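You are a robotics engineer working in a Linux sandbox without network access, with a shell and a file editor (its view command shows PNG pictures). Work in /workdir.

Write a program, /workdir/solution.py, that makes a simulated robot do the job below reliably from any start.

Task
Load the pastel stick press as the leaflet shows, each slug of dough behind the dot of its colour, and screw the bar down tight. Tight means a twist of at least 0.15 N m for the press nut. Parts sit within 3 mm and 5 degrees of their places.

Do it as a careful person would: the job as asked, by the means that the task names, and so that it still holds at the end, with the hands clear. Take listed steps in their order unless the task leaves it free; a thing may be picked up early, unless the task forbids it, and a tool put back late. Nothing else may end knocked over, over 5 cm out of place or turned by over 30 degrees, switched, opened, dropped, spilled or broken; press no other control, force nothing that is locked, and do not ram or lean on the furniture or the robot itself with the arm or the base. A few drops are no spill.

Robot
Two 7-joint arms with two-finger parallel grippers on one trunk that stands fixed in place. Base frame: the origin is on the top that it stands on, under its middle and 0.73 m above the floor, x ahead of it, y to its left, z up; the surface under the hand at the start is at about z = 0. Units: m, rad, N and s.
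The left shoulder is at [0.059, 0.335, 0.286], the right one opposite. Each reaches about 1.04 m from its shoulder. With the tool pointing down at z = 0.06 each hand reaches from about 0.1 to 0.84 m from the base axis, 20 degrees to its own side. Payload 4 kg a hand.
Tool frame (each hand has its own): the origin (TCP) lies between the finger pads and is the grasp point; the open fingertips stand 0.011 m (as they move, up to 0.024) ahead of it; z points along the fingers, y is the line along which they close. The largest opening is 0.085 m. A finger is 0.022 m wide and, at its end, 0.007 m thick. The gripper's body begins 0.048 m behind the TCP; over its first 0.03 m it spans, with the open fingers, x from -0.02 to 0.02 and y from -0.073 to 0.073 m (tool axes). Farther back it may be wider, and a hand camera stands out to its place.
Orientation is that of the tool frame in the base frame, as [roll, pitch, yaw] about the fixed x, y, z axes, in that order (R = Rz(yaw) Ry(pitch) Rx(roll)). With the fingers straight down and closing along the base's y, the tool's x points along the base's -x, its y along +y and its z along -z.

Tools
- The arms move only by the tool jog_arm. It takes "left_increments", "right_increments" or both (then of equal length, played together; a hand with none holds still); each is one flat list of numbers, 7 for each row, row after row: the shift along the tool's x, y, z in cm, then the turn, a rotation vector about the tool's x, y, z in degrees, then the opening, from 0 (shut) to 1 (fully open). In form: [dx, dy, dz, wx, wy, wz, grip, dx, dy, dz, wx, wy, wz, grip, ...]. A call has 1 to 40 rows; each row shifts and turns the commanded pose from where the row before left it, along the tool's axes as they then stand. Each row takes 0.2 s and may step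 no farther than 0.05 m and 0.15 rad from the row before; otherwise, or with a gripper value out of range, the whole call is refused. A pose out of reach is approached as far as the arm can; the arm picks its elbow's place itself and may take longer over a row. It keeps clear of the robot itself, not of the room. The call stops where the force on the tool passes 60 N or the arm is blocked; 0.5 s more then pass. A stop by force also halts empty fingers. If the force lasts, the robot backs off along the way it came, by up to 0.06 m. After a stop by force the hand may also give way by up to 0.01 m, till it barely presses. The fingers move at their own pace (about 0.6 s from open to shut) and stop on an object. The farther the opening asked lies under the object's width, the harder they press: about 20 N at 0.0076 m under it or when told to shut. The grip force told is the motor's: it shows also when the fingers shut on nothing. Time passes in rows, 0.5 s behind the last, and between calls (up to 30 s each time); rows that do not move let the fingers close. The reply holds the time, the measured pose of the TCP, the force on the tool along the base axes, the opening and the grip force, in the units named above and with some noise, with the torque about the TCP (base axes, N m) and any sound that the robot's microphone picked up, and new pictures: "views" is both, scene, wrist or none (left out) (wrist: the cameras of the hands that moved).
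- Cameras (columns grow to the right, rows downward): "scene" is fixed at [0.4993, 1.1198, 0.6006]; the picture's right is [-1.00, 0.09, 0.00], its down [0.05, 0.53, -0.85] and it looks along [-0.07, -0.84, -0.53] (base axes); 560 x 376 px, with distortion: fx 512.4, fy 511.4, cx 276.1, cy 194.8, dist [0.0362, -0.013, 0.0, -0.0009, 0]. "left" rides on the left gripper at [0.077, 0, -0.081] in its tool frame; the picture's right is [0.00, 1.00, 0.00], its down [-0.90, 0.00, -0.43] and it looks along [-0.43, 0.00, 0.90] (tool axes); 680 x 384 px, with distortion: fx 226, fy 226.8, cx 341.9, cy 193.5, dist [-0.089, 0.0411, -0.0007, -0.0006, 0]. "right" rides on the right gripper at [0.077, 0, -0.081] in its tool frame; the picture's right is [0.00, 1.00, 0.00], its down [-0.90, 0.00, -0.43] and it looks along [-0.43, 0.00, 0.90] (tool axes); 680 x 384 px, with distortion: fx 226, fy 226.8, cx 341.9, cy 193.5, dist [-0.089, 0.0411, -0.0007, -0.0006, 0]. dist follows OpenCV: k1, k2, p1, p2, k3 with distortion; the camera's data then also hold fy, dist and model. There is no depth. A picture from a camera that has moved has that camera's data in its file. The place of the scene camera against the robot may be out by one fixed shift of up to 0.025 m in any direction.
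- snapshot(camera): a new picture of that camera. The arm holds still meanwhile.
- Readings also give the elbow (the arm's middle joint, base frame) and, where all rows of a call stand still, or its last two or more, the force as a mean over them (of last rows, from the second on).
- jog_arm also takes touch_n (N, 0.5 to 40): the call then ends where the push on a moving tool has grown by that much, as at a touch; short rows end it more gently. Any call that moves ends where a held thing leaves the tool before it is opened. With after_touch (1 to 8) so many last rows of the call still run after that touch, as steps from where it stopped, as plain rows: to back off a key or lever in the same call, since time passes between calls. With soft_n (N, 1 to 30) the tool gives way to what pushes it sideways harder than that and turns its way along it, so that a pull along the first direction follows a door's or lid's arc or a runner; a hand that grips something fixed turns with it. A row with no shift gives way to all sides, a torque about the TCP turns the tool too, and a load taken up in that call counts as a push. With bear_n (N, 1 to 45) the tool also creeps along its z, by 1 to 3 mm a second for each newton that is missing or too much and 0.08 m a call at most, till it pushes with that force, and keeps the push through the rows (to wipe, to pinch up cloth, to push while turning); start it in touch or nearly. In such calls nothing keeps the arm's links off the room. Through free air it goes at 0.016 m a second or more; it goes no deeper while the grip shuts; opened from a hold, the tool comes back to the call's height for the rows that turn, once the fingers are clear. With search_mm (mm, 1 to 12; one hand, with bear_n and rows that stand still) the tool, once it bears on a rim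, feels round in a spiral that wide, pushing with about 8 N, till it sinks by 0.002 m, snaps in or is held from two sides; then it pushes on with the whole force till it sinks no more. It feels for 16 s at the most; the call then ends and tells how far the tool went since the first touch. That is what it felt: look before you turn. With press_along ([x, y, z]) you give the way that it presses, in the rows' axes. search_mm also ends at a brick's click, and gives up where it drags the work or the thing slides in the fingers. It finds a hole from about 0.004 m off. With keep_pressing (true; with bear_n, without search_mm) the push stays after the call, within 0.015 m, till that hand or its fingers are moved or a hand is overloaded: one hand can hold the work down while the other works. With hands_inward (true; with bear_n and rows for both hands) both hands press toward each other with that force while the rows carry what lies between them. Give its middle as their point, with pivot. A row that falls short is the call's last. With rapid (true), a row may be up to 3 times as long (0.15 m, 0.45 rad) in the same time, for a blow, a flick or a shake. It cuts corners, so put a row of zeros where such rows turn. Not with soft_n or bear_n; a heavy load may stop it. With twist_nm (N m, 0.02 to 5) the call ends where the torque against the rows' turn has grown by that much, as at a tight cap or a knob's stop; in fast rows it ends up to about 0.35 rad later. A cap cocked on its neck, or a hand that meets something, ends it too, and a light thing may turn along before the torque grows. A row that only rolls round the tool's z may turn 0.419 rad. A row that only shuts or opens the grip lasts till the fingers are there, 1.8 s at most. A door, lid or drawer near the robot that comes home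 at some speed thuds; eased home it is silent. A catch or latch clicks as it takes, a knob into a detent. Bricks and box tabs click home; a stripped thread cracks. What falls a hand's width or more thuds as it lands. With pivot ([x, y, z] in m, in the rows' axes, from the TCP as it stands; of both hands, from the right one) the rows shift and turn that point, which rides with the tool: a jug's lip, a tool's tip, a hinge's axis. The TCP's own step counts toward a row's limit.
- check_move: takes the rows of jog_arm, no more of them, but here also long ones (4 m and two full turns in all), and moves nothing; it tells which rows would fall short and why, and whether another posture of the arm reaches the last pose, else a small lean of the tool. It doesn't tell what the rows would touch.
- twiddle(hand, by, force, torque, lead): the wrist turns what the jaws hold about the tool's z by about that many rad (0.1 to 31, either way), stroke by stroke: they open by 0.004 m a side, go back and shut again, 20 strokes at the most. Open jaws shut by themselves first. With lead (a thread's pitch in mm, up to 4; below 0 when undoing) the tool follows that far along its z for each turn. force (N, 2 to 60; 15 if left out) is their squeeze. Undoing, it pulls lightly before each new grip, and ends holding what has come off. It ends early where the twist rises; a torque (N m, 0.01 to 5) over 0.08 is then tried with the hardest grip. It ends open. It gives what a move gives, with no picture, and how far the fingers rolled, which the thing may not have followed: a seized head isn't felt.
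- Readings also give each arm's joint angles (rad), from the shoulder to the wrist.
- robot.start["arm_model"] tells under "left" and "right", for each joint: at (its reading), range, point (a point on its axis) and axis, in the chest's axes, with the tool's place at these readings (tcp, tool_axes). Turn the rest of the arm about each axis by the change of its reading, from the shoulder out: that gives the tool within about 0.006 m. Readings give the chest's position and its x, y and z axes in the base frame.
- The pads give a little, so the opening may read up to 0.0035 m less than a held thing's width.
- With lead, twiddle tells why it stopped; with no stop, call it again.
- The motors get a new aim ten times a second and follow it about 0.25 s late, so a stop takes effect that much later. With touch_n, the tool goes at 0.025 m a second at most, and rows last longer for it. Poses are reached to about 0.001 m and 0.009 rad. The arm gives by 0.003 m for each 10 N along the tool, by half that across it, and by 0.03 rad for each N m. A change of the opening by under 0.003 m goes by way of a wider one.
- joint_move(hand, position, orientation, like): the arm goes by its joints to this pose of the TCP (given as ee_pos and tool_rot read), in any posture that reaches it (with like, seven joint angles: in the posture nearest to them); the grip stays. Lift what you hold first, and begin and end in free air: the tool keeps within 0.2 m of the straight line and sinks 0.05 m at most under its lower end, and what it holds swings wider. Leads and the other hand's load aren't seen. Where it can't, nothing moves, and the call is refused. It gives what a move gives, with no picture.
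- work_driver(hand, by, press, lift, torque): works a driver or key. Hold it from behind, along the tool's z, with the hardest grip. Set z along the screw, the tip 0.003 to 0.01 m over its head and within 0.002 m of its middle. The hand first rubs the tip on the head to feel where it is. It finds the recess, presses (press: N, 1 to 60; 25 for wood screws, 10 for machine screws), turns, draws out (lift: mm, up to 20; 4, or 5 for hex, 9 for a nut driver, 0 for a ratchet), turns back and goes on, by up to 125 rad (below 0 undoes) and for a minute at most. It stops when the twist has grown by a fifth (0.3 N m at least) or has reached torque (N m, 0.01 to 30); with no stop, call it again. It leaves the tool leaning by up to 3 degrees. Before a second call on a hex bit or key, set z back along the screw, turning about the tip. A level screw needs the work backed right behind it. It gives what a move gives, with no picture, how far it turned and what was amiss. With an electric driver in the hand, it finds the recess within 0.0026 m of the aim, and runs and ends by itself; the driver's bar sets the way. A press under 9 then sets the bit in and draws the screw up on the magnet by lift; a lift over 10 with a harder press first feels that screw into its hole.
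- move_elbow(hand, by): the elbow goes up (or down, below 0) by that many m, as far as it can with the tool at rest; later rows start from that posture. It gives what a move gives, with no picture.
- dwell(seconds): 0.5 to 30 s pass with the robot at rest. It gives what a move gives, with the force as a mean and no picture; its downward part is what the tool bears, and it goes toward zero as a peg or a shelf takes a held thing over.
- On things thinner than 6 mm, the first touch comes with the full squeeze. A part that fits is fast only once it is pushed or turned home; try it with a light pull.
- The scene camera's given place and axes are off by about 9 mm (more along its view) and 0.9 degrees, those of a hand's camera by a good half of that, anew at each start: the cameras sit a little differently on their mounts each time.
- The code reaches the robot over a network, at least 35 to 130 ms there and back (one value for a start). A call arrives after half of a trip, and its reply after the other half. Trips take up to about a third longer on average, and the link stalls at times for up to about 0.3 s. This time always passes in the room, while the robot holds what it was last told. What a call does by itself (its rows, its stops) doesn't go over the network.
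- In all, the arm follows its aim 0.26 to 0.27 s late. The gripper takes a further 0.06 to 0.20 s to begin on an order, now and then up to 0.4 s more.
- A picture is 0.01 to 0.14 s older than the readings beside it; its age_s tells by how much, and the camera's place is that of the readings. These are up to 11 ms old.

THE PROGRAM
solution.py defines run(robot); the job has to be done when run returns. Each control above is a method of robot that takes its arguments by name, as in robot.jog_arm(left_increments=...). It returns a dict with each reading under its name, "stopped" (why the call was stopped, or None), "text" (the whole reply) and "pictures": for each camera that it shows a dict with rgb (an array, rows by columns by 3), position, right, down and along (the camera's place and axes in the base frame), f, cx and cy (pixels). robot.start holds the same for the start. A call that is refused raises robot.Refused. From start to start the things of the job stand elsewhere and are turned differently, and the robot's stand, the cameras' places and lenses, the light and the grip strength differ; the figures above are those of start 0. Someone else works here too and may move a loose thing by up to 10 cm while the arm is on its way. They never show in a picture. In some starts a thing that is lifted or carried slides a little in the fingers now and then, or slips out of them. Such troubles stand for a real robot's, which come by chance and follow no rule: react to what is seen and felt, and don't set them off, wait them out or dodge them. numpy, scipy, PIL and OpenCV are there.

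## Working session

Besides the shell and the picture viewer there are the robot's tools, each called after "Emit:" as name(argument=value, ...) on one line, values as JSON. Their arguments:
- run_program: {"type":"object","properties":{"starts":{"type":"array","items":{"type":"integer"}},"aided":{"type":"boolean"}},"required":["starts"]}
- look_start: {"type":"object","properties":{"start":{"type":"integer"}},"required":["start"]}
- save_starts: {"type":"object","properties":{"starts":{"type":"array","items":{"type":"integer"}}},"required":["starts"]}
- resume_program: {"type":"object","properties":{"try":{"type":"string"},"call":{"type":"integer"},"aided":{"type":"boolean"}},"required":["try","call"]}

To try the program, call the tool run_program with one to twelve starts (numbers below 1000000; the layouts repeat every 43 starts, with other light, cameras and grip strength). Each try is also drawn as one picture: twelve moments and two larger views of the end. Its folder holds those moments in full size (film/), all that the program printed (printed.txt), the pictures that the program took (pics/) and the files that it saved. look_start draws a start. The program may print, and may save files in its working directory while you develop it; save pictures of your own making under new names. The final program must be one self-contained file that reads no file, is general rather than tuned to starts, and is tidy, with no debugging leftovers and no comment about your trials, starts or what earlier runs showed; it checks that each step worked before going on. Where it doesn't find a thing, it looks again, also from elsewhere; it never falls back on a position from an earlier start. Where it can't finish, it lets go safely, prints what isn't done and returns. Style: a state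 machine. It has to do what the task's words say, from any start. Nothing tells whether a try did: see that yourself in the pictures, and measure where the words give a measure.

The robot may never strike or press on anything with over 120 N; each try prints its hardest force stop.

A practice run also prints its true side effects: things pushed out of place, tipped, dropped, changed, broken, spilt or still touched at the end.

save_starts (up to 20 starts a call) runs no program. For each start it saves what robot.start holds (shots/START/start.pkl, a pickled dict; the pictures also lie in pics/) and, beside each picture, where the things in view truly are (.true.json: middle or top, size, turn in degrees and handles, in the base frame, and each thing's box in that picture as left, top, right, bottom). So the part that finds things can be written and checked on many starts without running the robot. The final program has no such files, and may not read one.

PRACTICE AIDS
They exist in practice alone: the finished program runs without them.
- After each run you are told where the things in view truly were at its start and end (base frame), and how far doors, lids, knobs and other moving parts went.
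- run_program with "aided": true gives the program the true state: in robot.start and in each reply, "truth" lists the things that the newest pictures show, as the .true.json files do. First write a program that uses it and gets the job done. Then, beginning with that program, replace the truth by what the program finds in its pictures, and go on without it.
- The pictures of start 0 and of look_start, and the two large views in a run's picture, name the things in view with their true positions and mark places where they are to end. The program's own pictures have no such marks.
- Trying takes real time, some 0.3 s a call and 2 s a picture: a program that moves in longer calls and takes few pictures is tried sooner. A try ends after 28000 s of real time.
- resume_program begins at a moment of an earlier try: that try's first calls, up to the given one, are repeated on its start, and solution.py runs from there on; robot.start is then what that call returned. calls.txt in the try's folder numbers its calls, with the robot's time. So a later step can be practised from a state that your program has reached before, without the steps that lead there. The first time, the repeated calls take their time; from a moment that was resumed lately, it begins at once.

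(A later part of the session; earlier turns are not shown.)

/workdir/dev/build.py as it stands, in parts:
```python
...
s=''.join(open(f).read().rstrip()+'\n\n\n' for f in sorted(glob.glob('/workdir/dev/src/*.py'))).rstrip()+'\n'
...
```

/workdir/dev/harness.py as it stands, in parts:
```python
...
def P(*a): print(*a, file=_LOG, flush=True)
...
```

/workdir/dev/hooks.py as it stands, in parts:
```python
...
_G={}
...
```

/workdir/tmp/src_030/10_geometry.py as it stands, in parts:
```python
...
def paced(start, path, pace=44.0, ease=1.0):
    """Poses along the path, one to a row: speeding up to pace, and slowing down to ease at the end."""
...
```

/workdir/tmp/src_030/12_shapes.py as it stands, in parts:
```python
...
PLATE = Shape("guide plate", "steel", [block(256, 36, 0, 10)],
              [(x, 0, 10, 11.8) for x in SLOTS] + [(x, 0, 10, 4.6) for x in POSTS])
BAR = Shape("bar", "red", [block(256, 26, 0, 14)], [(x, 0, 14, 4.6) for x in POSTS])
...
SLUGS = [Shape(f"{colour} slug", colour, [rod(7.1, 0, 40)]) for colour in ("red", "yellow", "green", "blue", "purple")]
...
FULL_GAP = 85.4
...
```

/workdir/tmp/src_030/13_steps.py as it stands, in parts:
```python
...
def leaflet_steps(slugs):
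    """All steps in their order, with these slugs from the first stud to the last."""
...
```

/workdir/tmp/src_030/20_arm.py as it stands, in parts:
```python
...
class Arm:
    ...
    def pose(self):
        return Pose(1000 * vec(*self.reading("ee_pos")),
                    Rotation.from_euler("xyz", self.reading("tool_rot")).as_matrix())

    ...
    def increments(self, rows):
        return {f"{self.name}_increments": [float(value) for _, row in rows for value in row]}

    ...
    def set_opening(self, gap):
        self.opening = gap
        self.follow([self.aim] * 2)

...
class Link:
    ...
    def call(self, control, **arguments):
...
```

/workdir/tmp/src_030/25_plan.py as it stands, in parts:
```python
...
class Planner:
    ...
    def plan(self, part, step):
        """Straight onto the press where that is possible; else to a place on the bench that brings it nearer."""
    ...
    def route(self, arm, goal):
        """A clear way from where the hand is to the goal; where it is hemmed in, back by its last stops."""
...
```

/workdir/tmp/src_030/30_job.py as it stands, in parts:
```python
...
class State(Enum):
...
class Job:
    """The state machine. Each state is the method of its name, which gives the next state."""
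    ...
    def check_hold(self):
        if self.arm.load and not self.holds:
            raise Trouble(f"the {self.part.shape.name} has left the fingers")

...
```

```bash
cd /workdir; sed -n 291,490p dev/src/30_job.py; cat tmp/drop.py
```

```text
            return State.CHOOSE
        self.steps = leaflet_steps(bench.read_dots(views))
        return State.CHOOSE if bench.complete else State.SURVEY

    def choose(self):
        """Takes the leaflet's next step, and the part for it that is easiest to fetch."""
        self.step = step = next((step for step in self.steps if step not in self.bench.seated), None)
        if not step:
            return State.SCREW if self.turns else State.RETIRE
        plans = [(part, plan) for part in self.bench.loose(step.shape)
                 if part.score >= CLEARLY and (plan := self.planner.plan(part, step))]
        if not plans:
            return State.SEARCH
        self.part, self.plan = min(plans, key=lambda pair: pair[1].cost)
        return State.LOCATE

    def search(self):
        """Looks from all round at each place where the part for the step has shown only faintly."""
        bench, shape = self.bench, self.step.shape
        self.use(self.arms[0])
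        for part in ranked(bench.loose(shape)):
            part.score, least = 0.0, max(FAINTLY, CLEARLY - 0.02 * self.tries[self.step])
            seen = self.planner.circuit(self.arm, part.middle) and bench.refind(part, self.look_round(part.middle))
            if not seen or part.score < least:
                bench.discard(part)
            elif self.planner.plan(part, self.step):
                part.score = max(part.score, CLEARLY)
                return State.CHOOSE
        self.astray = True
        raise Trouble(f"no {shape.name} is in view and in reach")

    def locate(self):
        """Measures the part and its neighbours from close by, and plans the grasp anew."""
        bench, part = self.bench, self.part
        self.use(self.plan.arm, part.middle)
        if not self.arm.calibrated:
            return State.CALIBRATE
        self.arm.opening = 60.0
        expected = part.middle
        views = self.look_closely(expected, self.plan.grasp.axes, ALL_SIGHTS)
        if not bench.refind(part, views):
            bench.discard(part)
            self.astray = True
            raise Trouble(f"the {part.shape.name} is not where it was seen")
        for thing in bench.besides(part, bench.base, *bench.every(LEAFLET), *bench.seated.values()):
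            if thing.distance(part.middle) < 90 and sum(view.cover(thing.middle) > 0.8 for view in views) > 1:
                bench.refind(thing, views)
        confirmed = self.plan.doubted and norm(part.middle - expected) < 3
        self.plan = self.planner.plan(part, self.step)
        if not self.plan or self.plan.arm is not self.arm or norm(part.middle - expected) > 35:
            raise Trouble(f"the {part.shape.name} needs another approach")
        self.plan.doubted = confirmed
        return State.PICK

    def pick(self):
        """Makes sure that the part is still there, grips it and lifts it."""
        arm, plan, part = self.arm, self.plan, self.part
        arm.set_opening(plan.opening)
        self.travel(plan.grasp.shifted(UP * 45), look=True)
        if not plan.doubted and not self.bench.shows(part, [arm.view()]) and self.tries[self.step] < MOST_TRIES - 3:
            plan.doubted = True
            self.tries[self.step] += 0.5
            return State.LOCATE
        self.planner.shunned.append((arm, plan.grasp))
        if not arm.can_move(plan.grasp):
            raise Trouble(f"the {part.shape.name} is out of reach")
        if all(arm.move(plan.grasp, pace=5.0, ease=1.0, touch_n=5) and arm.pose.at[2] > plan.grasp.at[2] + 2.5
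               for _ in range(2)):
            raise Trouble(f"the fingers met something on the way to the {part.shape.name}")
        arm.set_opening(plan.width - SQUEEZE)
        held = arm.pose.inverse() @ plan.grasp @ plan.load.pose
        arm.load = Thing(part.shape, plan.load.pose.shifted((held.at - plan.load.pose.at) * (1, 0, 1)))
        if not self.holds:
            self.bench.discard(part)
            raise Trouble(f"the fingers did not get the {part.shape.name}")
        self.bench.things.remove(part)
        arm.move(arm.aim.shifted(UP * 14), pace=5.0, ease=5.0)
        self.check_hold()
        self.planner.shunned.pop()
        return State.SET_DOWN if plan.staged else State.INSERT

    def set_down(self):
        """Puts the part on a clear place of the bench, to grip it afresh from there."""
        arm, down = self.arm, self.holding_at(self.plan.goal)
        self.travel(down.shifted(UP * 15))
        for _ in range(2):
            if arm.pose.at[2] > down.at[2]:
                arm.move(down.shifted(-UP * 10), pace=2.0, touch_n=4)
        self.check_hold()
        self.let_go()
        if not self.part.shape.round:
            self.part.pose = self.plan.goal
        self.bench.things.append(self.part)
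        self.tries[self.step] += 0.5
        return State.CHOOSE if self.tries[self.step] <= MOST_TRIES else State.RETIRE

    def insert(self):
        """Lowers the part onto its place by feel, and tries a little to the side wherever it is caught."""
        arm, step, base = self.arm, self.step, self.bench.base
        over = (base.pose.inverse() @ self.plan.goal).shifted(UP * (step.mouth + 4 - step.release))
        if step.shape.round:
            self.look_at_press(lambda: self.look_from([self.holding_at(base.pose @ over).shifted(UP * 20)]))
        else:
            view = self.look_at_seat(step, self.holding_at(base.pose @ over).axes)[-1]
            fit([arm.load], [View(view.picture, arm.lens, level_pose(0, 0), arm.gap)], play=HELD_PLAY, reach=5)
        self.travel(self.holding_at(base.pose @ over).shifted(UP * 20))
        for offset in FEELING:
            aim = (base.pose @ over).shifted(arm.aim.axes @ vec(*offset, 0) * (1, 1, 0))
            arm.move(self.holding_at(aim), pace=4.0, ease=1.0, touch_n=8)
            self.align(aim)
            if self.lower(step):
                self.let_go()
                return State.VERIFY
            if (slide := self.foot - step.mouth) > 3:
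                arm.load.pose = arm.load.pose.shifted(-UP @ arm.pose.axes * slide)
                raise Trouble(f"the {step.shape.name} meets the press too early")
            arm.move(arm.aim.shifted(UP * max(aim.at[2] - self.foot, 3)), pace=4.0, ease=4.0, soft_n=2)
        raise Trouble(f"the {step.shape.name} does not go onto its place")

    def verify(self):
        """Looks whether the part sits in its place."""
        if not self.sits(self.step, self.arm.aim.axes):
            self.astray = True
            raise Trouble(f"{self.step.name} is not in its place")
        self.turns = turns(*NUT_STEPS[::-1])
        return State.CHOOSE

    def screw(self):
        """Makes the next turn of a nut, and looks whether the nut has come to its height."""
        step, short = self.turns[0]
        arm, stroke = self.planner.stroke(self.bench.seated[step], self.arms)
        self.use(arm, self.bench.seated[step].middle)
        if not arm.calibrated:
            return State.CALIBRATE
        axes = stroke[len(stroke) // 2].axes
        tight = self.turn_nut(self.measure_nut(step, axes), NUT_SEAT + (short or -3))
        if self.measure_nut(step, axes).pose.at[2] > NUT_SEAT + short + 2.2:
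            if tight:
                self.turns = turns(*sorted(NUT_STEPS, key=lambda each: each is step))
            raise Trouble(f"{step.name} has not come down")
        if not short and not tight:
            raise Trouble(f"{step.name} has not come tight")
        self.turns.pop(0)
        return State.CHOOSE

    def inspect(self):
        """After something has gone astray: looks which places of the step's kind are filled."""
        bench = self.bench
        self.use(self.arms[0])
        views = self.views = self.find_press()
        for step in self.steps:
            if step.shape is (self.step or self.steps[-1]).shape and (step in bench.seated) != bench.check_seat(step, views):
                self.sits(step, self.arm.aim.axes)
        return State.SURVEY

    def recover(self):
        """Gets the hand clear. A part that it still holds is put down, and what has gone astray is looked for."""
        arm, self.views = self.arm, []
        if not self.arms[0].calibrated:
            return State.PREPARE
        if self.holds:
            if self.foot < self.step.mouth + 10:
                arm.move(arm.aim.shifted(UP * (self.step.mouth + 10 - self.foot)), pace=5.0, ease=5.0, soft_n=2)
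            self.plan = self.planner.shelving(self.plan, self.part) or self.plan
            return State.SET_DOWN if self.plan.staged else State.INSERT
        if arm.load:
            arm.load, self.astray = None, True
            arm.set_opening(max(self.plan.opening, arm.gap + 6))
        try:
            self.rise(200)
        except Trouble:
            arm.straighten()
        if self.astray:
            return State.INSPECT
        return State.SURVEY if self.step and not self.bench.loose(self.step.shape) else State.CHOOSE

    def retire(self):
        """Puts down what is held, takes the hand clear and tells what is not done."""
        with suppress(Trouble):
            if self.arm and self.holds and self.recover() is State.SET_DOWN:
                self.set_down()
        with suppress(Trouble):
            if self.arm and self.holds:
                self.arm.move(self.arm.aim.shifted(-UP * self.foot), pace=5.0, touch_n=4)
                self.let_go()
        with suppress(Trouble):
            if self.arm:
                self.rise(330)
        undone = [step.name for step in self.steps if step not in self.bench.seated]
        undone += ["tightening the nuts"] * bool(undone or self.turns)
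        print("Not done: " + ", ".join(undone) if undone else "The press is loaded and both nuts are tight.")
        return State.DONE


def run(robot):
    Job(robot).run()
# forced drops (dev only). _DROP: chance per step name prefix
_DROP={'tub':.12,'red':.17,'yel':.17,'gre':.17,'blu':.17,'pur':.17,'ram':.12,'nut':.3,'gui':.5,'bar':.5}
_CHEAT=True;_LIMIT=2600
_trav=Job.travel;_done=set()
def _travel(s,goal,look=False):
    a=s.arm;R=_G['rec'];rng=_G.setdefault('rng',np.random.default_rng(int(R.start['pictures']['scene']['rgb'].sum())))
    if a.load and s.step not in _done:
        _done.add(s.step)
        if rng.random()<_DROP.get(s.step.name[:3],0) and _time.time()-R.t0<_LIMIT:
            rows=paced(a.aim,s.planner.route(a,goal),ease=2.0);k=int(rng.integers(1,max(2,len(rows)-4)))
            rr=a.rows(rows[:k+4])[:40]
            for _,row in rr[k:]: row[6]=min(1,(s.plan.width+8)/FULL_GAP)
            s.link.call('jog_arm',views='none',**a.increments(rr));a.aim=a.pose;a.set_opening(a.opening)
            P('   FORCED DROP',s.step.name,k,len(rows),a.pose.at);s.check_hold()
    return _trav(s,goal,look)
Job.travel=_travel
def _stock(s,r,v,*a):
    T={}
    for x in v: T.update({tuple(t['centre']):t['name'] for t in x.truth or [] if t['name'].split()[-1] in('tube','slug','rammer')})
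    P('   unexplained truth',[(n,c) for c,n in T.items() if all(norm(t.middle-1000*vec(*c))>8 for t in s.things)])
_after(Bench,'take_stock',_stock)
_after(Arm,'view',lambda s,r:setattr(r,'truth',_G['rec'].truth))
_after(View,'renewed',lambda s,r:setattr(r,'truth',s.truth))
_ch=Job.choose
Job.choose=lambda s:State.RETIRE if _time.time()-_G['rec'].t0>_LIMIT+900 else _ch(s)
MOST_TRIES=7
Job.screw=lambda s:State.RETIRE
```

```bash
cd /workdir; cat dev/src/19_bench.py
```

```text
# ---------------------------------------------------------------- what is known of the bench

SURELY, WELL, CLEARLY, FAINTLY = 0.55, 0.48, 0.43, 0.24        # scores at which a thing counts as seen
FLAT_STOCK = [([BASE], 1), ([LEAFLET], 1), (RACKS, 3), ([BAR], 1), ([PLATE], 1)]
ROUND_STOCK = [(slug, 1) for slug in SLUGS] + [(NUT, 2), (RAMMER, 5), (TUBE, 5)]


def ranked(things):
    return sorted(things, key=lambda thing: -thing.score)


def bunching(lengths):
    """Grows as more of the lengths are alike."""
    counts = np.bincount((lengths - lengths.min()).astype(int))
    return np.sum(np.convolve(counts, np.hanning(15)) ** 2)


class Bench:
    """The bench top and the things on it."""

    def __init__(self, shoulders):
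        self.fixtures = [Thing(TRUNK, level_pose(0, 0))] + [Thing(PEDESTAL, level_pose(*at[:2])) for at in shoulders]
        self.frame = level_pose(0, 0)
        self.low, self.high = vec(-2000, -2000), vec(2000, 2000)
        self.things = []
        self.seated = {}               # for each step that is done, its part on the press
        self.phantoms = []             # places where a closer look showed nothing

    def every(self, *shapes):
        return [thing for thing in self.things if thing.shape in shapes]

    def loose(self, *shapes):
        return [thing for thing in self.every(*shapes) if thing not in self.seated.values()]

    def besides(self, *things):
        return [thing for thing in self.things if thing not in things]

    @property
    def base(self):
        for base in self.every(BASE):
            return base
        raise Trouble("the press base is not in view")

    @property
    def complete(self):
        """Whether every one of the parts has shown well."""
        stock = [*ROUND_STOCK, (BAR, 1), (PLATE, 1)]
        return all(sum(thing.score > WELL for thing in self.every(shape)) == count for shape, count in stock)

    def overhang(self, points):
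        """How far points lie beyond each of the bench's four sides."""
        local = self.frame.inner(points)[..., :2]
        return np.concatenate([local - self.high, self.low - local], -1)

    def trace_outline(self, views):
        """Finds the bench's sides, and gives the middle of the racks on it."""
        chart = Chart(views, vec(400, 0, 0), 2000, 5)
        labels, count = ndimage.label(ndimage.binary_opening(likeness(chart.tones, "bench") > 0.5, iterations=2))
        if not count:
            raise Trouble("the bench is not in view")
        sizes = np.bincount(labels.ravel())[1:]
        top = ndimage.binary_fill_holes(np.isin(labels, 1 + np.flatnonzero(sizes > sizes.max() / 4)))
        rim = ndimage.binary_dilation(top) & ~ndimage.binary_erosion(top)
        yaw = np.angle(np.sum((chart.grain[rim] @ (1, 1j)) ** 2)) / 4
        self.frame = max((level_pose(0, 0, 0, yaw + off) for off in np.linspace(-5, 5, 41) * DEG),
                         key=lambda frame: sum(map(bunching, frame.inner(chart.points[rim]).T[:2])))
        local = self.frame.inner(chart.points[top])[:, :2]
        self.low, self.high = local.min(0), local.max(0)
        wood = ndimage.binary_opening(likeness(chart.tones, "wood") > 0.5, iterations=2)
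        wood &= self.overhang(chart.points).max(-1) < -20
        return chart.points[wood if wood.any() else top].mean(0)

    def spots(self, centre, size, step):
        """Points on the bench top in a square about centre, but for those behind the leaflet."""
        span = np.arange(-size / 2, size / 2 + 1, step)
        spots = (at_height(centre, 0) + np.stack(np.meshgrid(span, span, [0.0]), -1)).reshape(-1, 3)
        for leaflet in self.every(LEAFLET):
            along, _, before = leaflet.pose.inner(spots).T
            spots = spots[(before > 0) | (np.abs(along) > LEAFLET.length / 2)]
        return spots[self.overhang(spots).max(-1) < 10]

    def ground(self, points):
        """The height on which a thing would rest at each of the points."""
        heights = np.zeros(points.shape[:-1])
        for thing in self.every(BASE, PLATE, BAR, *RACKS):
            local = np.abs(thing.pose.inner(points))
            over = (local[..., 0] < thing.shape.length / 2) & (local[..., 1] < thing.shape.width / 2)
            heights = np.maximum(heights, over * (thing.pose.at[2] + thing.shape.solids[0, 6]))
        return heights

    def room(self, points):
        """The distance from each point to the nearest thing; nothing off the bench."""
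        nearest = np.min([thing.distance(points) for thing in self.things + self.fixtures], 0)
        return nearest * (self.overhang(points).max(-1) < 10)

    def resting_places(self, shape, centre, size, toppled):
        """Middles and axes with which a round part could rest in a square about centre."""
        spots = self.spots(centre, size, 3 + toppled + (not shape.clear))
        holes = np.reshape([hole for rack in self.every(*RACKS) for hole in rack.pose.outer(RACK_HOLES)
                            if np.abs(hole - centre)[:2].max() < size / 2 + 10 and shape is not NUT], (-1, 3))
        firm = spots[norm((spots[:, None] - holes)[..., :2]).min(1, initial=99) > 10]
        standing = np.vstack([firm + np.outer(self.ground(firm), UP), holes]) + UP * shape.height / 2
        middles, axes = [], []
        for axis in (UP, -UP)[:1 + shape.headed]:
            middles.append(standing)
            axes.append(np.tile(axis, (len(standing), 1)))
        along, slopes = np.linspace(-0.49, 0.49, 7)[:, None] * shape.height, vec(0, -1, 1, -2, 2, -3, 3, -4, 4) / 8
        for direction in heading(np.arange(0, 360 if shape.headed else 180, 18) * DEG) if toppled else ():
            props = self.ground(spots + along[..., None] * direction) + shape.radius(along + shape.height / 2)
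            heights = np.array([(props - slope * along).max(0) for slope in slopes])
            middles.append(spots + np.outer(heights.min(0), UP))
            axes.append(unit(direction + np.outer(slopes[heights.argmin(0)], UP)))
        return np.vstack(middles), np.vstack(axes)

    def shortlist(self, shape, middles, axes, views, count, brief):
        """Those of the places that are free and look most like the shape, with their scores."""
        scores = np.zeros(len(middles))
        for batch in np.array_split(np.arange(len(middles)), 1 + len(middles) // 4000):
            if len(batch := batch[self.room(middles[batch]) > 4]):
                scores[batch] = resemblance(shape, middles[batch], axes[batch], views, brief=brief) * self.credit(middles[batch])
        best = np.argsort(-scores)[:count]
        return middles[best], axes[best], scores[best]

    def round_candidates(self, shape, views, centre, size, toppled=False):
        """Round parts of this shape that show near centre and are not yet known, the likeliest first."""
        middles, axes = self.resting_places(shape, centre, size, toppled)
        middles, axes, _ = self.shortlist(shape, middles, axes, views, 3000 + len(middles) // 20, True)
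        middles, axes, scores = self.shortlist(shape, middles, axes, views, 2000, False)
        best = peaks(np.c_[middles, 25 * axes], scores, (3 + int(size / 120)) * (1 + (toppled or shape.headed)), 20)
        found = climb(shape, middles[best], axes[best], views, self.every(LEAFLET), toppled) if best else []
        for thing in found:
            thing.score *= self.credit(thing.middle)
        return ranked(thing for thing in found if self.has_room_for(thing))

    def credit(self, places):
        """Less than 1 where a closer look or a grasp has already shown nothing."""
        return 0.8 ** sum(norm(places - phantom) < 15 for phantom in self.phantoms)

    def discard(self, thing):
        self.things.remove(thing)
        self.phantoms.append(thing.middle)

    def has_room_for(self, thing):
        core = thing.balls[:, :3]
        return core[:, 2].min() > -4 and all(np.mean(other.distance(core) < 0) < 0.2 for other in self.things)

    def flat_candidates(self, shapes, views, chart, count):
        """Flat things of these like shapes that show on the chart and are not yet known, the likeliest first."""
        found = []
        for guess in flat_guesses(shapes[0], chart, count):
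            for shape in shapes:
                for yaw in (0, PI) if shape in RACKS else (0,):
                    thing = Thing(shape, guess.pose @ level_pose(0, 0, 0, yaw))
                    fit([thing], views, play=3 * LEVEL_PLAY, reach=6)
                    thing.score = outline_match(thing, views) * guess.score ** 0.3
                    found.append(thing)
        return ranked(found)

    def fallen_candidates(self, shape, views, centre, size, guesses):
        """Poses in which the plate or the bar may lie aslant: near the guesses, and where all views show its colour."""
        spots = self.spots(centre, size, 6)
        points = np.vstack([spots + UP * z for z in range(6, 140, 8)])
        cloud, _, scores = self.shortlist(shape, points, 0 * points, views, 1500, True)
        found, lines = [], [(guess.middle + UP * 7, guess.pose.axes[:, 0]) for guess in guesses]
        for middle, along in lines + lines_through(cloud, scores ** 3, shape.length, 2):
            side = unit(np.cross(UP, along))
            for roll in np.arange(4) * PI / 4:
                axes = turn(along * roll) @ np.array([along, side, np.cross(along, side)]).T
                thing = Thing(shape, Pose(middle - axes @ shape.middle, axes))
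                for reach in (10, 6, 4):
                    fit([thing], views, self.seated.values(), FALLEN_PLAY, axes, reach=reach)
                thing.score = 0.85 * outline_match(thing, views, self.things)
                found.append(thing)
        return ranked(found)

    def adopt(self, candidates, count, least=FAINTLY):
        """Takes up to count of the best candidates as real, where no other thing is."""
        full = len(self.things) + count
        for thing in ranked(candidates):
            if len(self.things) < full and thing.score >= least and self.has_room_for(thing):
                self.things.append(thing)

    def take_stock(self, views, centre, size):
        """Looks in a square about centre for every thing that is not known."""
        chart = Chart(views, at_height(centre, 12), size, 3)
        chart.shown &= self.overhang(chart.points).max(-1) < -15
        for shapes, count in FLAT_STOCK:
            if missing := count - len(self.every(*shapes)):
                candidates = self.flat_candidates(shapes, views, chart, count + 2)
                if shapes[0] in (PLATE, BAR) and not any(thing.score > 0.6 for thing in candidates):
                    candidates += self.fallen_candidates(shapes[0], views, centre, size, candidates[:1])
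                self.adopt(candidates, missing, 0.33)
        del chart
        for shape, count in ROUND_STOCK:
            candidates = []
            for toppled, least in ((False, SURELY), (True, FAINTLY)):
                if missing := count - len(self.every(shape)):
                    doubt = 0.82 if toppled and shape is RAMMER else 1     # glare and print often look like one
                    candidates += [replace(thing, score=doubt * thing.score)
                                   for thing in self.round_candidates(shape, views, centre, size, toppled)]
                    self.adopt(candidates, missing, least)
        for nut in self.loose(NUT):
            if nut.axis[2] < -0.9:         # which side is up shows only from close by
                nut.pose = level_pose(*nut.middle - NUT.middle)

    def examine(self, shape, views, centre, size, toppled):
        """Like round_candidates, but for close views: each part is fitted, and its outline counts too."""
        found = self.round_candidates(shape, views, centre, size, toppled)
        for thing in found:
            if not shape.clear:
                fit([thing], views, self.things, LOOSE_PLAY if toppled else LEVEL_PLAY, reach=3)
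                thing.score = np.sqrt(thing.score * max(outline_match(thing, views, self.things), 0))
        return ranked(thing for thing in found if self.has_room_for(thing))

    def sightings(self, thing, views):
        """Where the views show a thing that is left out of the known ones: at its place, then ever farther off."""
        if thing.shape.round:
            if thing.upright:
                yield [other for other in self.examine(thing.shape, views, thing.middle, 32, False) if other.score > SURELY]
            yield self.examine(thing.shape, views, thing.middle, 32, False) + self.examine(thing.shape, views, thing.middle, 48, True)
            for toppled in (False, True):
                yield [other for other in self.examine(thing.shape, views, thing.middle, 240, toppled) if other.score > CLEARLY]
        else:
            yield self.fitted([copy(thing)], views)
            yield self.fitted(self.flat_candidates([thing.shape], views, Chart(views, at_height(thing.middle, 12), 520), 2), views)
            if thing.shape in (PLATE, BAR):
                yield self.fallen_candidates(thing.shape, views, thing.middle, 420, [thing])

    def fitted(self, things, views):
        for thing in things:
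            level = thing.pose.at[2] == 0
            fit([thing], views, self.things, LEVEL_PLAY if level else LOOSE_PLAY)
            thing.score = 0.85 * outline_match(thing, views, self.things)
        return things

    def refind(self, thing, views):
        """Measures a thing again, also if it has been moved. Gives whether it was seen."""
        self.things.remove(thing)
        found = []
        for more in self.sightings(thing, views):
            found = ranked(found + more)
            if found and found[0].score > (SURELY if thing.shape in (PLATE, BAR) else CLEARLY):
                break
        self.things.append(thing)
        if not found or found[0].score < FAINTLY:
            return False
        for part in self.seated.values() if thing.shape is BASE else ():
            part.pose = found[0].pose @ thing.pose.inverse() @ part.pose
        thing.pose, thing.score = found[0].pose, max(found[0].score, thing.score)
        return True

    def calibrate(self, lens, views, centre):
        """Learns how a camera sits on its hand from the base, which must show in one place in all its views."""
        for base in flat_guesses(BASE, Chart(views, at_height(centre, DECK), 1100, 3), 4):
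            lens.error = np.zeros(9)
            if [fit([base], views, lens=lens, reach=reach) for reach in (10, 8, 6, 4)][-1] > 0.6:
                self.things = [base]
                return
        lens.error = np.zeros(9)
        raise Trouble("the press base is not in view")

    def read_dots(self, views):
        """The slugs in the order of the coloured dots on the base."""
        dots = self.base.pose.outer(np.array([patch(6, 6, DOT_Y) + (x, 0, DECK) for x in SLOTS]))
        matches = [sum(view.cover(dots) * likeness(sample(view.tones, view.pixels(dots)), slug.colour) for view in views)
                   for slug in SLUGS]
        return [SLUGS[i] for i in linear_sum_assignment(np.mean(matches, -1).T, maximize=True)[1]]

    def shows(self, thing, views):
        """Whether the views show the thing just where it is thought to be."""
        least = 0.35 if thing.shape.clear else 0.42 if thing.shape.round else 0.6
        return outline_match(thing, views, self.things) > least

    def check_seat(self, step, views):
        """Notes and gives whether the views show the step's part in its place on the press."""
        self.things = self.besides(self.seated.pop(step, None))
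        heights = np.linspace(NUT_SEAT, NUT_START, 3) if step.shape is NUT else [step.seat]
        parts = [Thing(step.shape, self.base.pose @ level_pose(step.x, 0, height)) for height in heights]
        for part in parts:
            if step.shape is NUT:
                fit([part], views, self.things, THREADED_PLAY)
            part.score = outline_match(part, views, self.things)
        part = ranked(parts)[0]
        if step.shape in SLUGS:
            top = part.pose.outer(patch(6, 6) + UP * step.shape.height)
            part.score = min(likeness(sample(view.tones, view.pixels(top)), step.shape.colour).mean()
                             + (view.cover(top).min() == 0) for view in views) * (part.score > 0.2)
        if part.score > (0.42 if step.shape is NUT else 0.3):
            self.things.append(part)
            self.seated[step] = part
        return step in self.seated
```

```bash
cd /workdir; cat dev/src/20_arm.py dev/src/16_fit.py
```

```text
# ---------------------------------------------------------------- the arms

UPPER_ARM, FOREARM, WRIST_TO_TCP = 421.0, 314.3, 309.5
REACH_MIN, REACH_MAX = 255.0, 724.0       # shoulder to wrist
SWING_RADIUS = 265.0                      # the wrist passes its own shoulder at least this far off
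JOINT_ROOM = vec(2.0, 2.1, 1, 2.6, 1.25, 1.95, 2.8)       # how far each joint is let turn


class Arm:
    """One arm: its readings, the pose it was last told, and what it can reach."""

    def __init__(self, link, name):
        self.link, self.name = link, name
        model = link.robot.start["arm_model"][name]
        chest = vec(*link.robot.start["chest position"])
        self.shoulder = 1000 * (chest + vec(*model["point"][0][:2], model["point"][1][2]))
        self.mirror = -np.sign(model["axis"][0][2])
        self.aim = self.pose
        self.home = self.folded(bearing(self.aim.at - self.shoulder))
        self.opening = self.gap
        self.lens, self.calibrated = Lens(), False
        self.first_view = View(link.pictures[name], self.lens, self.pose, self.gap)
        self.load = None               # what the hand holds, in the tool frame
        self.stops = []                # the poses that it has travelled to

    def reading(self, key):
        return self.link.readings[f"{self.name}_{key}"]

    @property
    def pose(self):
        return Pose(1000 * vec(*self.reading("ee_pos")),
                    Rotation.from_euler("xyz", self.reading("tool_rot")).as_matrix())

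    @property
    def gap(self):
        return 1000 * self.reading("finger_gap")

    # -- reach

    @staticmethod
    def wrist(pose):
        return pose.at - WRIST_TO_TCP * pose.axes[:, 2]

    def elbow(self, pose):
        """Where the elbow is when it stands upright over the line to the wrist."""
        span = self.wrist(pose) - self.shoulder
        length = np.clip(norm(span), 150.0, UPPER_ARM + FOREARM - 0.1)
        along = (length ** 2 + UPPER_ARM ** 2 - FOREARM ** 2) / (2 * length)
        ahead = unit(span)
        return self.shoulder + along * ahead + np.sqrt(UPPER_ARM ** 2 - along ** 2) * unit(UP - ahead[2] * ahead)

    def posture(self, pose):
        """The joint angles that reach pose with the elbow upright."""
        wrist, elbow = self.wrist(pose), self.elbow(pose)
        azimuth = bearing(wrist - self.shoulder)
        upper, fore = (np.arctan2(v @ heading(azimuth), v[2]) for v in (elbow - self.shoulder, wrist - elbow))
        fore = upper + (fore - upper) % (2 * PI)
        rest = (yawed(azimuth) @ turn(vec(0, fore, 0))).T @ pose.axes
        twist = wrap(np.arctan2(rest[1, 2], rest[0, 2]), PI)
        rest = yawed(-twist) @ rest
        bend = np.arctan2(rest[0, 2], rest[2, 2])
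        roll = bearing((turn(vec(0, -bend, 0)) @ rest)[:, 0])
        m = self.mirror
        return vec(-m * azimuth, upper, 0, fore - upper, -m * twist, bend, m * wrap(roll - PI))

    def reaches(self, pose):
        if not REACH_MIN <= norm(self.wrist(pose) - self.shoulder) <= REACH_MAX:
            return False
        joints = np.abs(self.posture(pose))
        return bool(np.all(joints < JOINT_ROOM))

    def drawn_in(self, pose):
        """The pose, shifted level toward the shoulder and stood more upright as far as is needed to reach it."""
        for _ in range(50):
            span = self.wrist(pose) - self.shoulder
            inward = -heading(bearing(span))
            pose = pose.shifted(inward * max(0, norm(span[:2]) - np.sqrt(REACH_MAX ** 2 - span[2] ** 2)))
            if abs(self.posture(pose)[5]) < JOINT_ROOM[5]:
                break
            pose = Pose(pose.at + 3 * inward, turn(-0.04 * lean_and_yaw(pose.axes)[0]) @ pose.axes)
        return pose

    def folded(self, azimuth, radius=200):
        """A pose high up and close to the shoulder."""
        return Pose(at_height(self.shoulder + radius * heading(azimuth), 420), tool_axes(azimuth + PI))

    def swing(self, start, end):
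        """Poses from start to end that pass round the shoulder and keep off the last joint's stop."""
        ends = []
        for pose in (start, end):
            wrist = self.wrist(pose) - self.shoulder
            lean, yaw = lean_and_yaw(pose.axes)
            roll = -self.mirror * self.posture(pose)[6]
            facing = roll + wrap(yaw - bearing(wrist) - PI - roll)
            ends.append(np.r_[wrist, yawed(-bearing(wrist)) @ lean, facing, min(norm(wrist[:2]), SWING_RADIUS)])
        fine = []
        for share in np.linspace(0, 1, 3 + int(norm(end.at - start.at) / 15 + 8 * abs(ends[1][6] - ends[0][6])))[1:-1]:
            mix = ends[0] + share * (ends[1] - ends[0])
            azimuth = bearing(mix[:3])
            wrist = heading(azimuth) * max(norm(mix[:2]), mix[7]) + UP * mix[2]
            axes = yawed(azimuth) @ turn(mix[3:6]) @ tool_axes(mix[6] + PI)
            fine.append(Pose(self.shoulder + wrist + WRIST_TO_TCP * axes[:, 2], axes))
        return fine + [end]

    def balls(self, poses, gap, load=None):
        """For each pose, the centres of balls that fill the arm, the hand and its load; and their radii."""
        hand = hand_balls(round(gap))
        hand = hand + np.outer(np.clip(-0.06 * hand[:, 2], 0, 8), (0, 0, 0, 1))
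        hand = np.vstack([hand, load.balls]) if load else hand
        centres = [np.vstack([pose.outer(hand[:, :3]), np.linspace([self.wrist(pose), self.shoulder], self.elbow(pose), 7)[1:].reshape(-1, 3)])
                   for pose in poses]
        return np.array(centres), np.r_[hand[:, 3], np.full(12, 50.0)]

    # -- moves

    def rows(self, path):
        rows, last = [], self.aim
        for goal in path:
            for pose in straight(last, goal, 49.0, 0.148):
                step = last.inverse() @ pose
                grip = np.clip(self.opening / FULL_GAP, 0, 1)
                rows.append((pose, [*(step.at / 10), *(turn_of(step.axes) / DEG), grip]))
                last = pose
        return rows

    def increments(self, rows):
        return {f"{self.name}_increments": [float(value) for _, row in rows for value in row]}

    def follow(self, path, look=False, **options):
        """Moves along the poses. Gives whether a touch ended the move; any other stop is a Trouble."""
        rows = self.rows(path)
        for first in range(0, len(rows), 40):
            batch = rows[first:first + 40]
            views = "wrist" if look and first + 40 >= len(rows) else "none"
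            reply = self.link.call("jog_arm", views=views, **self.increments(batch), **options)
            fault = reply["stopped"] or next((text for key, text in reply.items() if "out of reach" in key), None)
            settled = len(batch) > 3 and norm(batch[-1][0].at - batch[-3][0].at) < 11
            self.aim = self.pose if fault or "soft_n" in options else batch[-1][0].toward(self.pose, 0.5 * settled)
            if fault and "as was asked" in fault:
                return True
            if fault:
                raise Trouble(f"the {self.name} arm stopped: {fault}")
        return False

    def move(self, pose, pace=44.0, ease=2.0, **options):
        return self.follow(paced(self.aim, [pose], pace, min(pace, ease)), **options)

    def can_move(self, pose):
        reply = self.link.call("check_move", **self.increments(self.rows([pose])))
        return not any("fall short" in key for key in reply)

    def set_opening(self, gap):
        self.opening = gap
        self.follow([self.aim] * 2)

    def twiddle(self, angle, squeeze, torque, lead):
        """Turns what is between the fingers. Gives how far, and whether the twist has risen to the torque."""
        reply = self.link.call("twiddle", hand=self.name, by=angle, force=squeeze, torque=torque, lead=lead)
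        self.aim = self.pose
        return abs(reply.get("fingers rolled", 0)), "rose to the torque" in (reply["stopped"] or "")

    def view(self):
        """The picture that came with the last move, or a new one."""
        if self.name not in self.link.pictures:
            self.follow([self.aim], look=True)
        return View(self.link.pictures[self.name], self.lens, self.pose, self.gap, copy(self.load))

    @property
    def askew(self):
        """Whether the elbow has wandered from upright."""
        return (norm(1000 * vec(*self.reading("elbow")) - self.elbow(self.aim)) > 90
                or np.abs(self.posture(self.aim) - self.reading("joint angles"))[4:].max() > 0.3)

    def repose(self, pose):
        """Goes to the pose by the joints, with the elbow upright; the hand must be in free air. Gives whether it could."""
        with suppress(Trouble):
            self.link.call("joint_move", hand=self.name, position=list(pose.at / 1000), like=list(self.posture(pose)),
                           orientation=list(Rotation.from_matrix(pose.axes).as_euler("xyz")))
            self.aim = self.pose
            return True
        return False

    def straighten(self):
        """Brings the elbow back upright: where the hand is, or else a little way toward the folded pose."""
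        folded = self.folded(bearing(self.wrist(self.aim) - self.shoulder))
        way = [self.aim, *self.swing(self.aim, folded)]
        return any(self.repose(pose) for pose in way[::1 + len(way) // 4] + [folded] if self.reaches(pose))


class Link:
    """The robot's controls, with the newest readings and pictures."""

    def __init__(self, robot):
        self.robot = robot
        self.readings = dict(robot.start)
        self.pictures = robot.start["pictures"]

    def call(self, control, **arguments):
        try:
            reply = getattr(self.robot, control)(**arguments)
        except self.robot.Refused as refusal:
            raise Trouble(f"{control} was refused: {refusal}") from refusal
        self.readings.update(reply)
        self.pictures = reply.get("pictures", {})
        return reply


# ---------------------------------------------------------------- fitting shapes to pictures

LEVEL_PLAY = vec(5, 5, 0, 0, 0, 0.1)              # how far a fit may shift and turn a thing
LOOSE_PLAY = vec(5, 5, 5, 0.2, 0.2, 0.2)
FALLEN_PLAY = vec(15, 8, 10, 0.5, 0.1, 0.1)
HELD_PLAY = vec(1.5, 0.3, 3, 0.01, 0.06, 0.01)
THREADED_PLAY = vec(0.5, 0.5, 4, 0, 0, 0)
LENS_PLAY = vec(5, 5, 6, 10, 10, 10, 0.7, 0.7, 0.7)


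@dataclass
class Sighting:
    """Points on a thing's edges, and the lines in one picture on which they were found."""
    thing: Thing
    view: View
    points: np.ndarray
    normals: np.ndarray
    found: np.ndarray
    weights: np.ndarray

    def misses(self):
        return ((self.view.pixels(self.thing.pose.outer(self.points)) - self.found) * self.normals).sum(-1)


def visible_edges(thing, view, others):
    eye = view.eye.at
    edges = thing.shape.edges(thing.pose.inner(eye))
    edges = edges[sample(view.open, view.pixels(thing.pose.outer(edges[:, :3]))) > 0.99]
    sight = np.linspace(thing.middle, eye, 12)
    for other in {thing, *others}:
        if len(edges) and other.distance(sight).min() < thing.shape.extent + 20:
            edges = edges[~other.hides(thing.pose.outer(edges[:, :3]), eye)]
    return edges


def sight_edges(thing, view, edges, reach):
    """Looks across each expected edge, up to reach pixels away, for the real one."""
    pixels = view.pixels(thing.pose.outer(edges[:, :3]))
    along = unit(view.pixels(thing.pose.outer(edges[:, :3] + edges[:, 3:])) - pixels)
    normals = along[:, ::-1] * (1, -1)
    offsets = np.arange(-reach - 1, reach + 1.1, 0.5)
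    across = pixels[:, None] + offsets[:, None] * normals[:, None]
    profile = sum(sample(view.smooth, across + side * along[:, None]) for side in (-1, 0, 1)) / 3
    slope = norm(profile[:, 2:] - profile[:, :-2])
    before, here, after = slope[:, :-2], slope[:, 1:-1], slope[:, 2:]
    appeal = (here >= before) * (here > after) * np.sqrt(here) * np.exp(-(offsets[2:-2] / reach) ** 2)
    best = appeal.argmax(1)
    before, here, after, appeal = (values[np.arange(len(best)), best] for values in (before, here, after, appeal))
    offset = offsets[2:-2][best] + np.clip(0.25 * (after - before) / (2 * here - before - after + 1e-6), -0.25, 0.25)
    weights = (appeal > 0) * here ** 2 / (here ** 2 + 5.0 ** 2)
    return Sighting(thing, view, edges[:, :3], normals, pixels + offset[:, None] * normals, weights)


def fit(things, views, others=(), play=LEVEL_PLAY, axes=np.eye(3), lens=None, reach=4):
    """Moves the things, and the lens if given, until their edges lie on those in the pictures.

    Gives the share of the expected edges that were found."""
    pairs = [(thing, view, visible_edges(thing, view, others)) for thing in things for view in views]
    pairs = [pair for pair in pairs if len(pair[2]) > 5]
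    if not pairs:
        return 0.0
    first = [(thing.pose, thing.middle) for thing in things]
    scale = np.r_[np.tile(play, len(things)), LENS_PLAY * (lens is not None)]
    free = np.flatnonzero(scale)
    state = np.r_[np.zeros(6 * len(things)), lens.error / LENS_PLAY if lens else np.zeros(9)]

    def misses(trial):
        changes = trial * scale
        for thing, (pose, middle), change in zip(things, first, changes[:-9].reshape(-1, 6)):
            spin = turn(axes @ change[3:])
            thing.pose = Pose(middle + spin @ (pose.at - middle) + axes @ change[:3], spin @ pose.axes)
        if lens:
            lens.error = changes[-9:]
        return np.concatenate([sighting.misses() for sighting in sightings])

    for span in (reach, reach, max(2, reach // 2), 1.5):
        sightings = [sight_edges(*pair, span) for pair in pairs]
        trust = np.concatenate([sighting.weights for sighting in sightings])
        miss = misses(state)
        slopes = np.array([(misses(state + 0.01 * np.eye(len(state))[i]) - miss) / 0.01 for i in free]).T
        step = np.zeros(len(free))
        for _ in range(6):
            weights = trust / (1 + ((miss + slopes @ step) / (0.5 * span)) ** 2) ** 2
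            step = -np.linalg.solve(slopes.T * weights @ slopes + np.eye(len(free)), slopes.T * weights @ miss + state[free])
        state[free] += step
        miss = misses(state)
    return float(np.mean(trust * (np.abs(miss) < 1)))
```

```bash
cd /workdir; cat dev/build.py dev/ed.py dev/show.sh; cat dev/hooks.py | head -80
```

```text
import sys,glob
# build.py final | dev [extra.py]
s=''.join(open(f).read().rstrip()+'\n\n\n' for f in sorted(glob.glob('/workdir/dev/src/*.py'))).rstrip()+'\n'
if sys.argv[1]=='dev':
    s+=open('/workdir/dev/harness.py').read()+open('/workdir/dev/hooks.py').read()
    for f in sys.argv[2:]: s+=open(f).read()
compile(s,'s','exec');open('/workdir/solution.py','w').write(s);print(len(s.split('\n')),'lines')
import glob
def _p(f): return glob.glob('/workdir/dev/src/'+f+'*')[0] if f[0].isdigit() else f
def sub(f,a,b):
    p=_p(f);s=open(p).read();assert s.count(a)==1,(f,s.count(a),a);open(p,'w').write(s.replace(a,b))
def between(f,a,b,new):
    p=_p(f);s=open(p).read();assert s.count(a)==1,(f,s.count(a),a);i=s.index(a);j=s.index(b,i+1) if b else len(s);open(p,'w').write(s[:i]+new+s[j:])
#!/bin/sh
# show.sh run [from] [to] : condensed log
grep -v '^     \|^    lens\|refind press base True\|aligned\|touch False\|CHOOSE\|refind rack\|^   refind rammer True\|slug True\|seat tube . 4\|RECOVER\|VERIFY' runs/$1/log.txt | sed 's/array//g;s/np.float64//g' | cut -c1-190 | sed -n "${2:-1},${3:-9999}p"
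import sys as _sys
np.set_printoptions(suppress=True,linewidth=200,precision=1)
cv2.setNumThreads(1)
_G={}
def _true(thing,mid=None):
    mid=thing.middle if mid is None else mid;k=thing.shape.name.split()[-1]
    T=[t for t in _G['rec'].truth or [] if k in t['name']]
    if not T: return ''
    t=min(T,key=lambda t:norm(1000*vec(*t['centre'])-mid));return f"err{mid-1000*vec(*t['centre'])}"+(f" tilt{t['tilt']}" if t['tilt'] else '')
def _after(cls,name,f):
    g=getattr(cls,name)
    def h(s,*a,**k):
        r=g(s,*a,**k);f(s,r,*a,**k);return r
    setattr(cls,name,h)
def _state(name):
    g=getattr(Job,name)
    def h(s):
        R=_G['rec'];P(f'[{R.n} {R.clock:.0f}s r{_time.time()-R.t0:.0f}] {name.upper()}',s.step.name if s.step and name!='choose' else '')
        try: r=g(s)
        except (Trouble,R.Refused) as e: P(f'!!! [{R.n}] {name} {s.step and s.step.name}:',e);raise
        if name=='survey':
            for t in s.bench.loose(BASE,LEAFLET,PLATE,BAR,*RACKS,*SLUGS,NUT,RAMMER,TUBE): P('    ',t.shape.name,t.middle,round(t.score,2),'' if t.upright else t.axis,_true(t))
            P('    lens',s.arm.lens.error,s.bench.low,s.bench.high)
        if name=='calibrate': P('    lens',s.arm.lens.error,_true(s.bench.base),[x.name[:3] for x in s.steps[6:11]])
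        if name=='locate' and s.plan: p=s.plan;P('   plan',p.arm.name,p.grasp.at,'pitch',round(np.arcsin(p.grasp.axes[2,0])/DEG),'open',p.opening,'cost',round(p.cost),'STAGED'*p.staged)
        if name=='pick' and s.arm.load: a=s.arm;P('   held gap',round(a.gap,1),a.load.pose.at,_true(a.load,a.pose.outer(a.load.middle)))
        return r
    setattr(Job,name,h)
for _s in State:
    if _s is not State.DONE: _state(_s.name.lower())
_after(Bench,'refind',lambda s,r,t,v,*a:P('   refind',t.shape.name,r,t.middle,round(t.score,2),_true(t)))
_after(Job,'align',lambda s,r,p:P('   aligned',_G['rec'].n,(s.arm.pose@s.arm.load.pose).at-p.at,'aim',s.arm.aim.at-s.arm.pose.at,_true(s.arm.load,s.arm.pose.outer(s.arm.load.middle))))
_after(Arm,'move',lambda s,r,p,**k:'touch_n' in k and P('   touch',r,s.pose.at-p.at,'foot',s.load and round((s.pose@s.load.pose).at[2],1),'F',s.reading('force')))
_ALL=[BASE,PLATE,BAR,LEAFLET,*RACKS,TUBE,RAMMER,NUT,*SLUGS];_SN=open('snap.pkl','wb')
def _t(t): return t and (_ALL.index(t.shape),t.pose.at,t.pose.axes,t.score)
def _snap(tag,views,part=None):
    j=_G['job'];b=j.bench
    _pickle.dump(dict(tag=tag,step=j.step and j.step.name,views=[(getattr(v,'n',None),_t(v.load)) for v in views],arm=j.arm.name,lens=j.arm.lens.error,things=[_t(t) for t in b.things],seated=[t in b.seated.values() for t in b.things],part=_t(part),index=b.things.index(part) if part in b.things else None,load=_t(j.arm.load),outline=(b.frame.axes,b.low,b.high)),_SN);_SN.flush()
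def _before(cls,name,f):
    g=getattr(cls,name)
    def h(s,*a,**k):
        f(s,*a,**k);return g(s,*a,**k)
    setattr(cls,name,h)
_after(Arm,'view',lambda s,r:setattr(r,'n',_G['rec'].i))
_after(View,'renewed',lambda s,r:setattr(r,'n',s.n))
_before(Bench,'refind',lambda s,t,v,*a:_snap('refind',v,t))
_before(Bench,'shows',lambda s,t,v:_snap('moved',v,t))
_before(Bench,'check_seat',lambda s,st,v:_snap('sits',v,Thing(st.shape,s.base.pose@level_pose(st.x,0,st.seat))))
_before(Bench,'take_stock',lambda s,v,*a:_snap('stock',v))
_before(Bench,'examine',lambda s,sh,v,c,size,t:size==60 and _snap('examine',v,Thing(sh,Pose(c-sh.middle,np.eye(3)))))
_after(Bench,'examine',lambda s,r,sh,v,c,size,t:size==60 and P('   examine',c,len(v),[(x.middle,x.axis,round(x.score,2),_true(x)) for x in r[:1]]))
_after(Bench,'shows',lambda s,r,t,v:r or P('   DOUBT',round(outline_match(t,v,s.things),2),_true(t)))
_after(Bench,'check_seat',lambda s,r,st,v,h=None:P('   seat',st.name,len(v),r and round(s.seated[st].score,2),r and st.shape is NUT and s.base.pose.inner(s.seated[st].pose.at)))
_after(Arm,'twiddle',lambda s,r,*a:P('   twiddle',a,r,s.pose.at,s.reading('joint angles')))
def run(robot):
    _G['rec']=R=_Rec(robot)
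    try: _G['job']=Job(R);_G['job'].run()
    except Exception: P(_tb.format_exc());print(_tb.format_exc()[-600:])
    P('END',R.n,R.clock,round(_time.time()-R.t0))
```

```bash
cd /workdir; cat > tmp/drop2.py <<'EOF'
# repeated forced drops of bar and plate (dev only)
_LIMIT=1700
_trav=Job.travel;_count=Counter()
def _travel(s,goal,look=False):
    a=s.arm;R=_G['rec'];rng=_G.setdefault('rng',np.random.default_rng(int(R.start['pictures']['scene']['rgb'].sum())))
    if a.load and not s.plan.staged:
        _count[s.step.name]+=1;s.tries[s.step]=0
        rows=paced(a.aim,s.planner.route(a,goal),ease=2.0);k=min(int(rng.integers(7,16)),len(rows)-1)
        rr=a.rows((rows+rows[-1:]*4)[:k+4])[:40]
        for _,row in rr[k:]: row[6]=min(1,(s.plan.width+8)/FULL_GAP)
        s.link.call('jog_arm',views='none',**a.increments(rr));a.aim=a.pose;a.set_opening(a.opening)
        P('   FORCED DROP',s.step.name,k,len(rows),a.pose.at);s.check_hold()
    return _trav(s,goal,look)
Job.travel=_travel
_ch=Job.choose
def _choose(s):
    if _time.time()-_G['rec'].t0>_LIMIT or _count['guide plate']>2: return State.RETIRE
    s.steps=[x for x in leaflet_steps(SLUGS) if x.shape is (BAR if _count['bar']<5 else PLATE)]
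    return _ch(s)
Job.choose=_choose
MOST_TRIES=6
EOF
python3 dev/build.py dev tmp/drop2.py
```

```text
2216 lines
```

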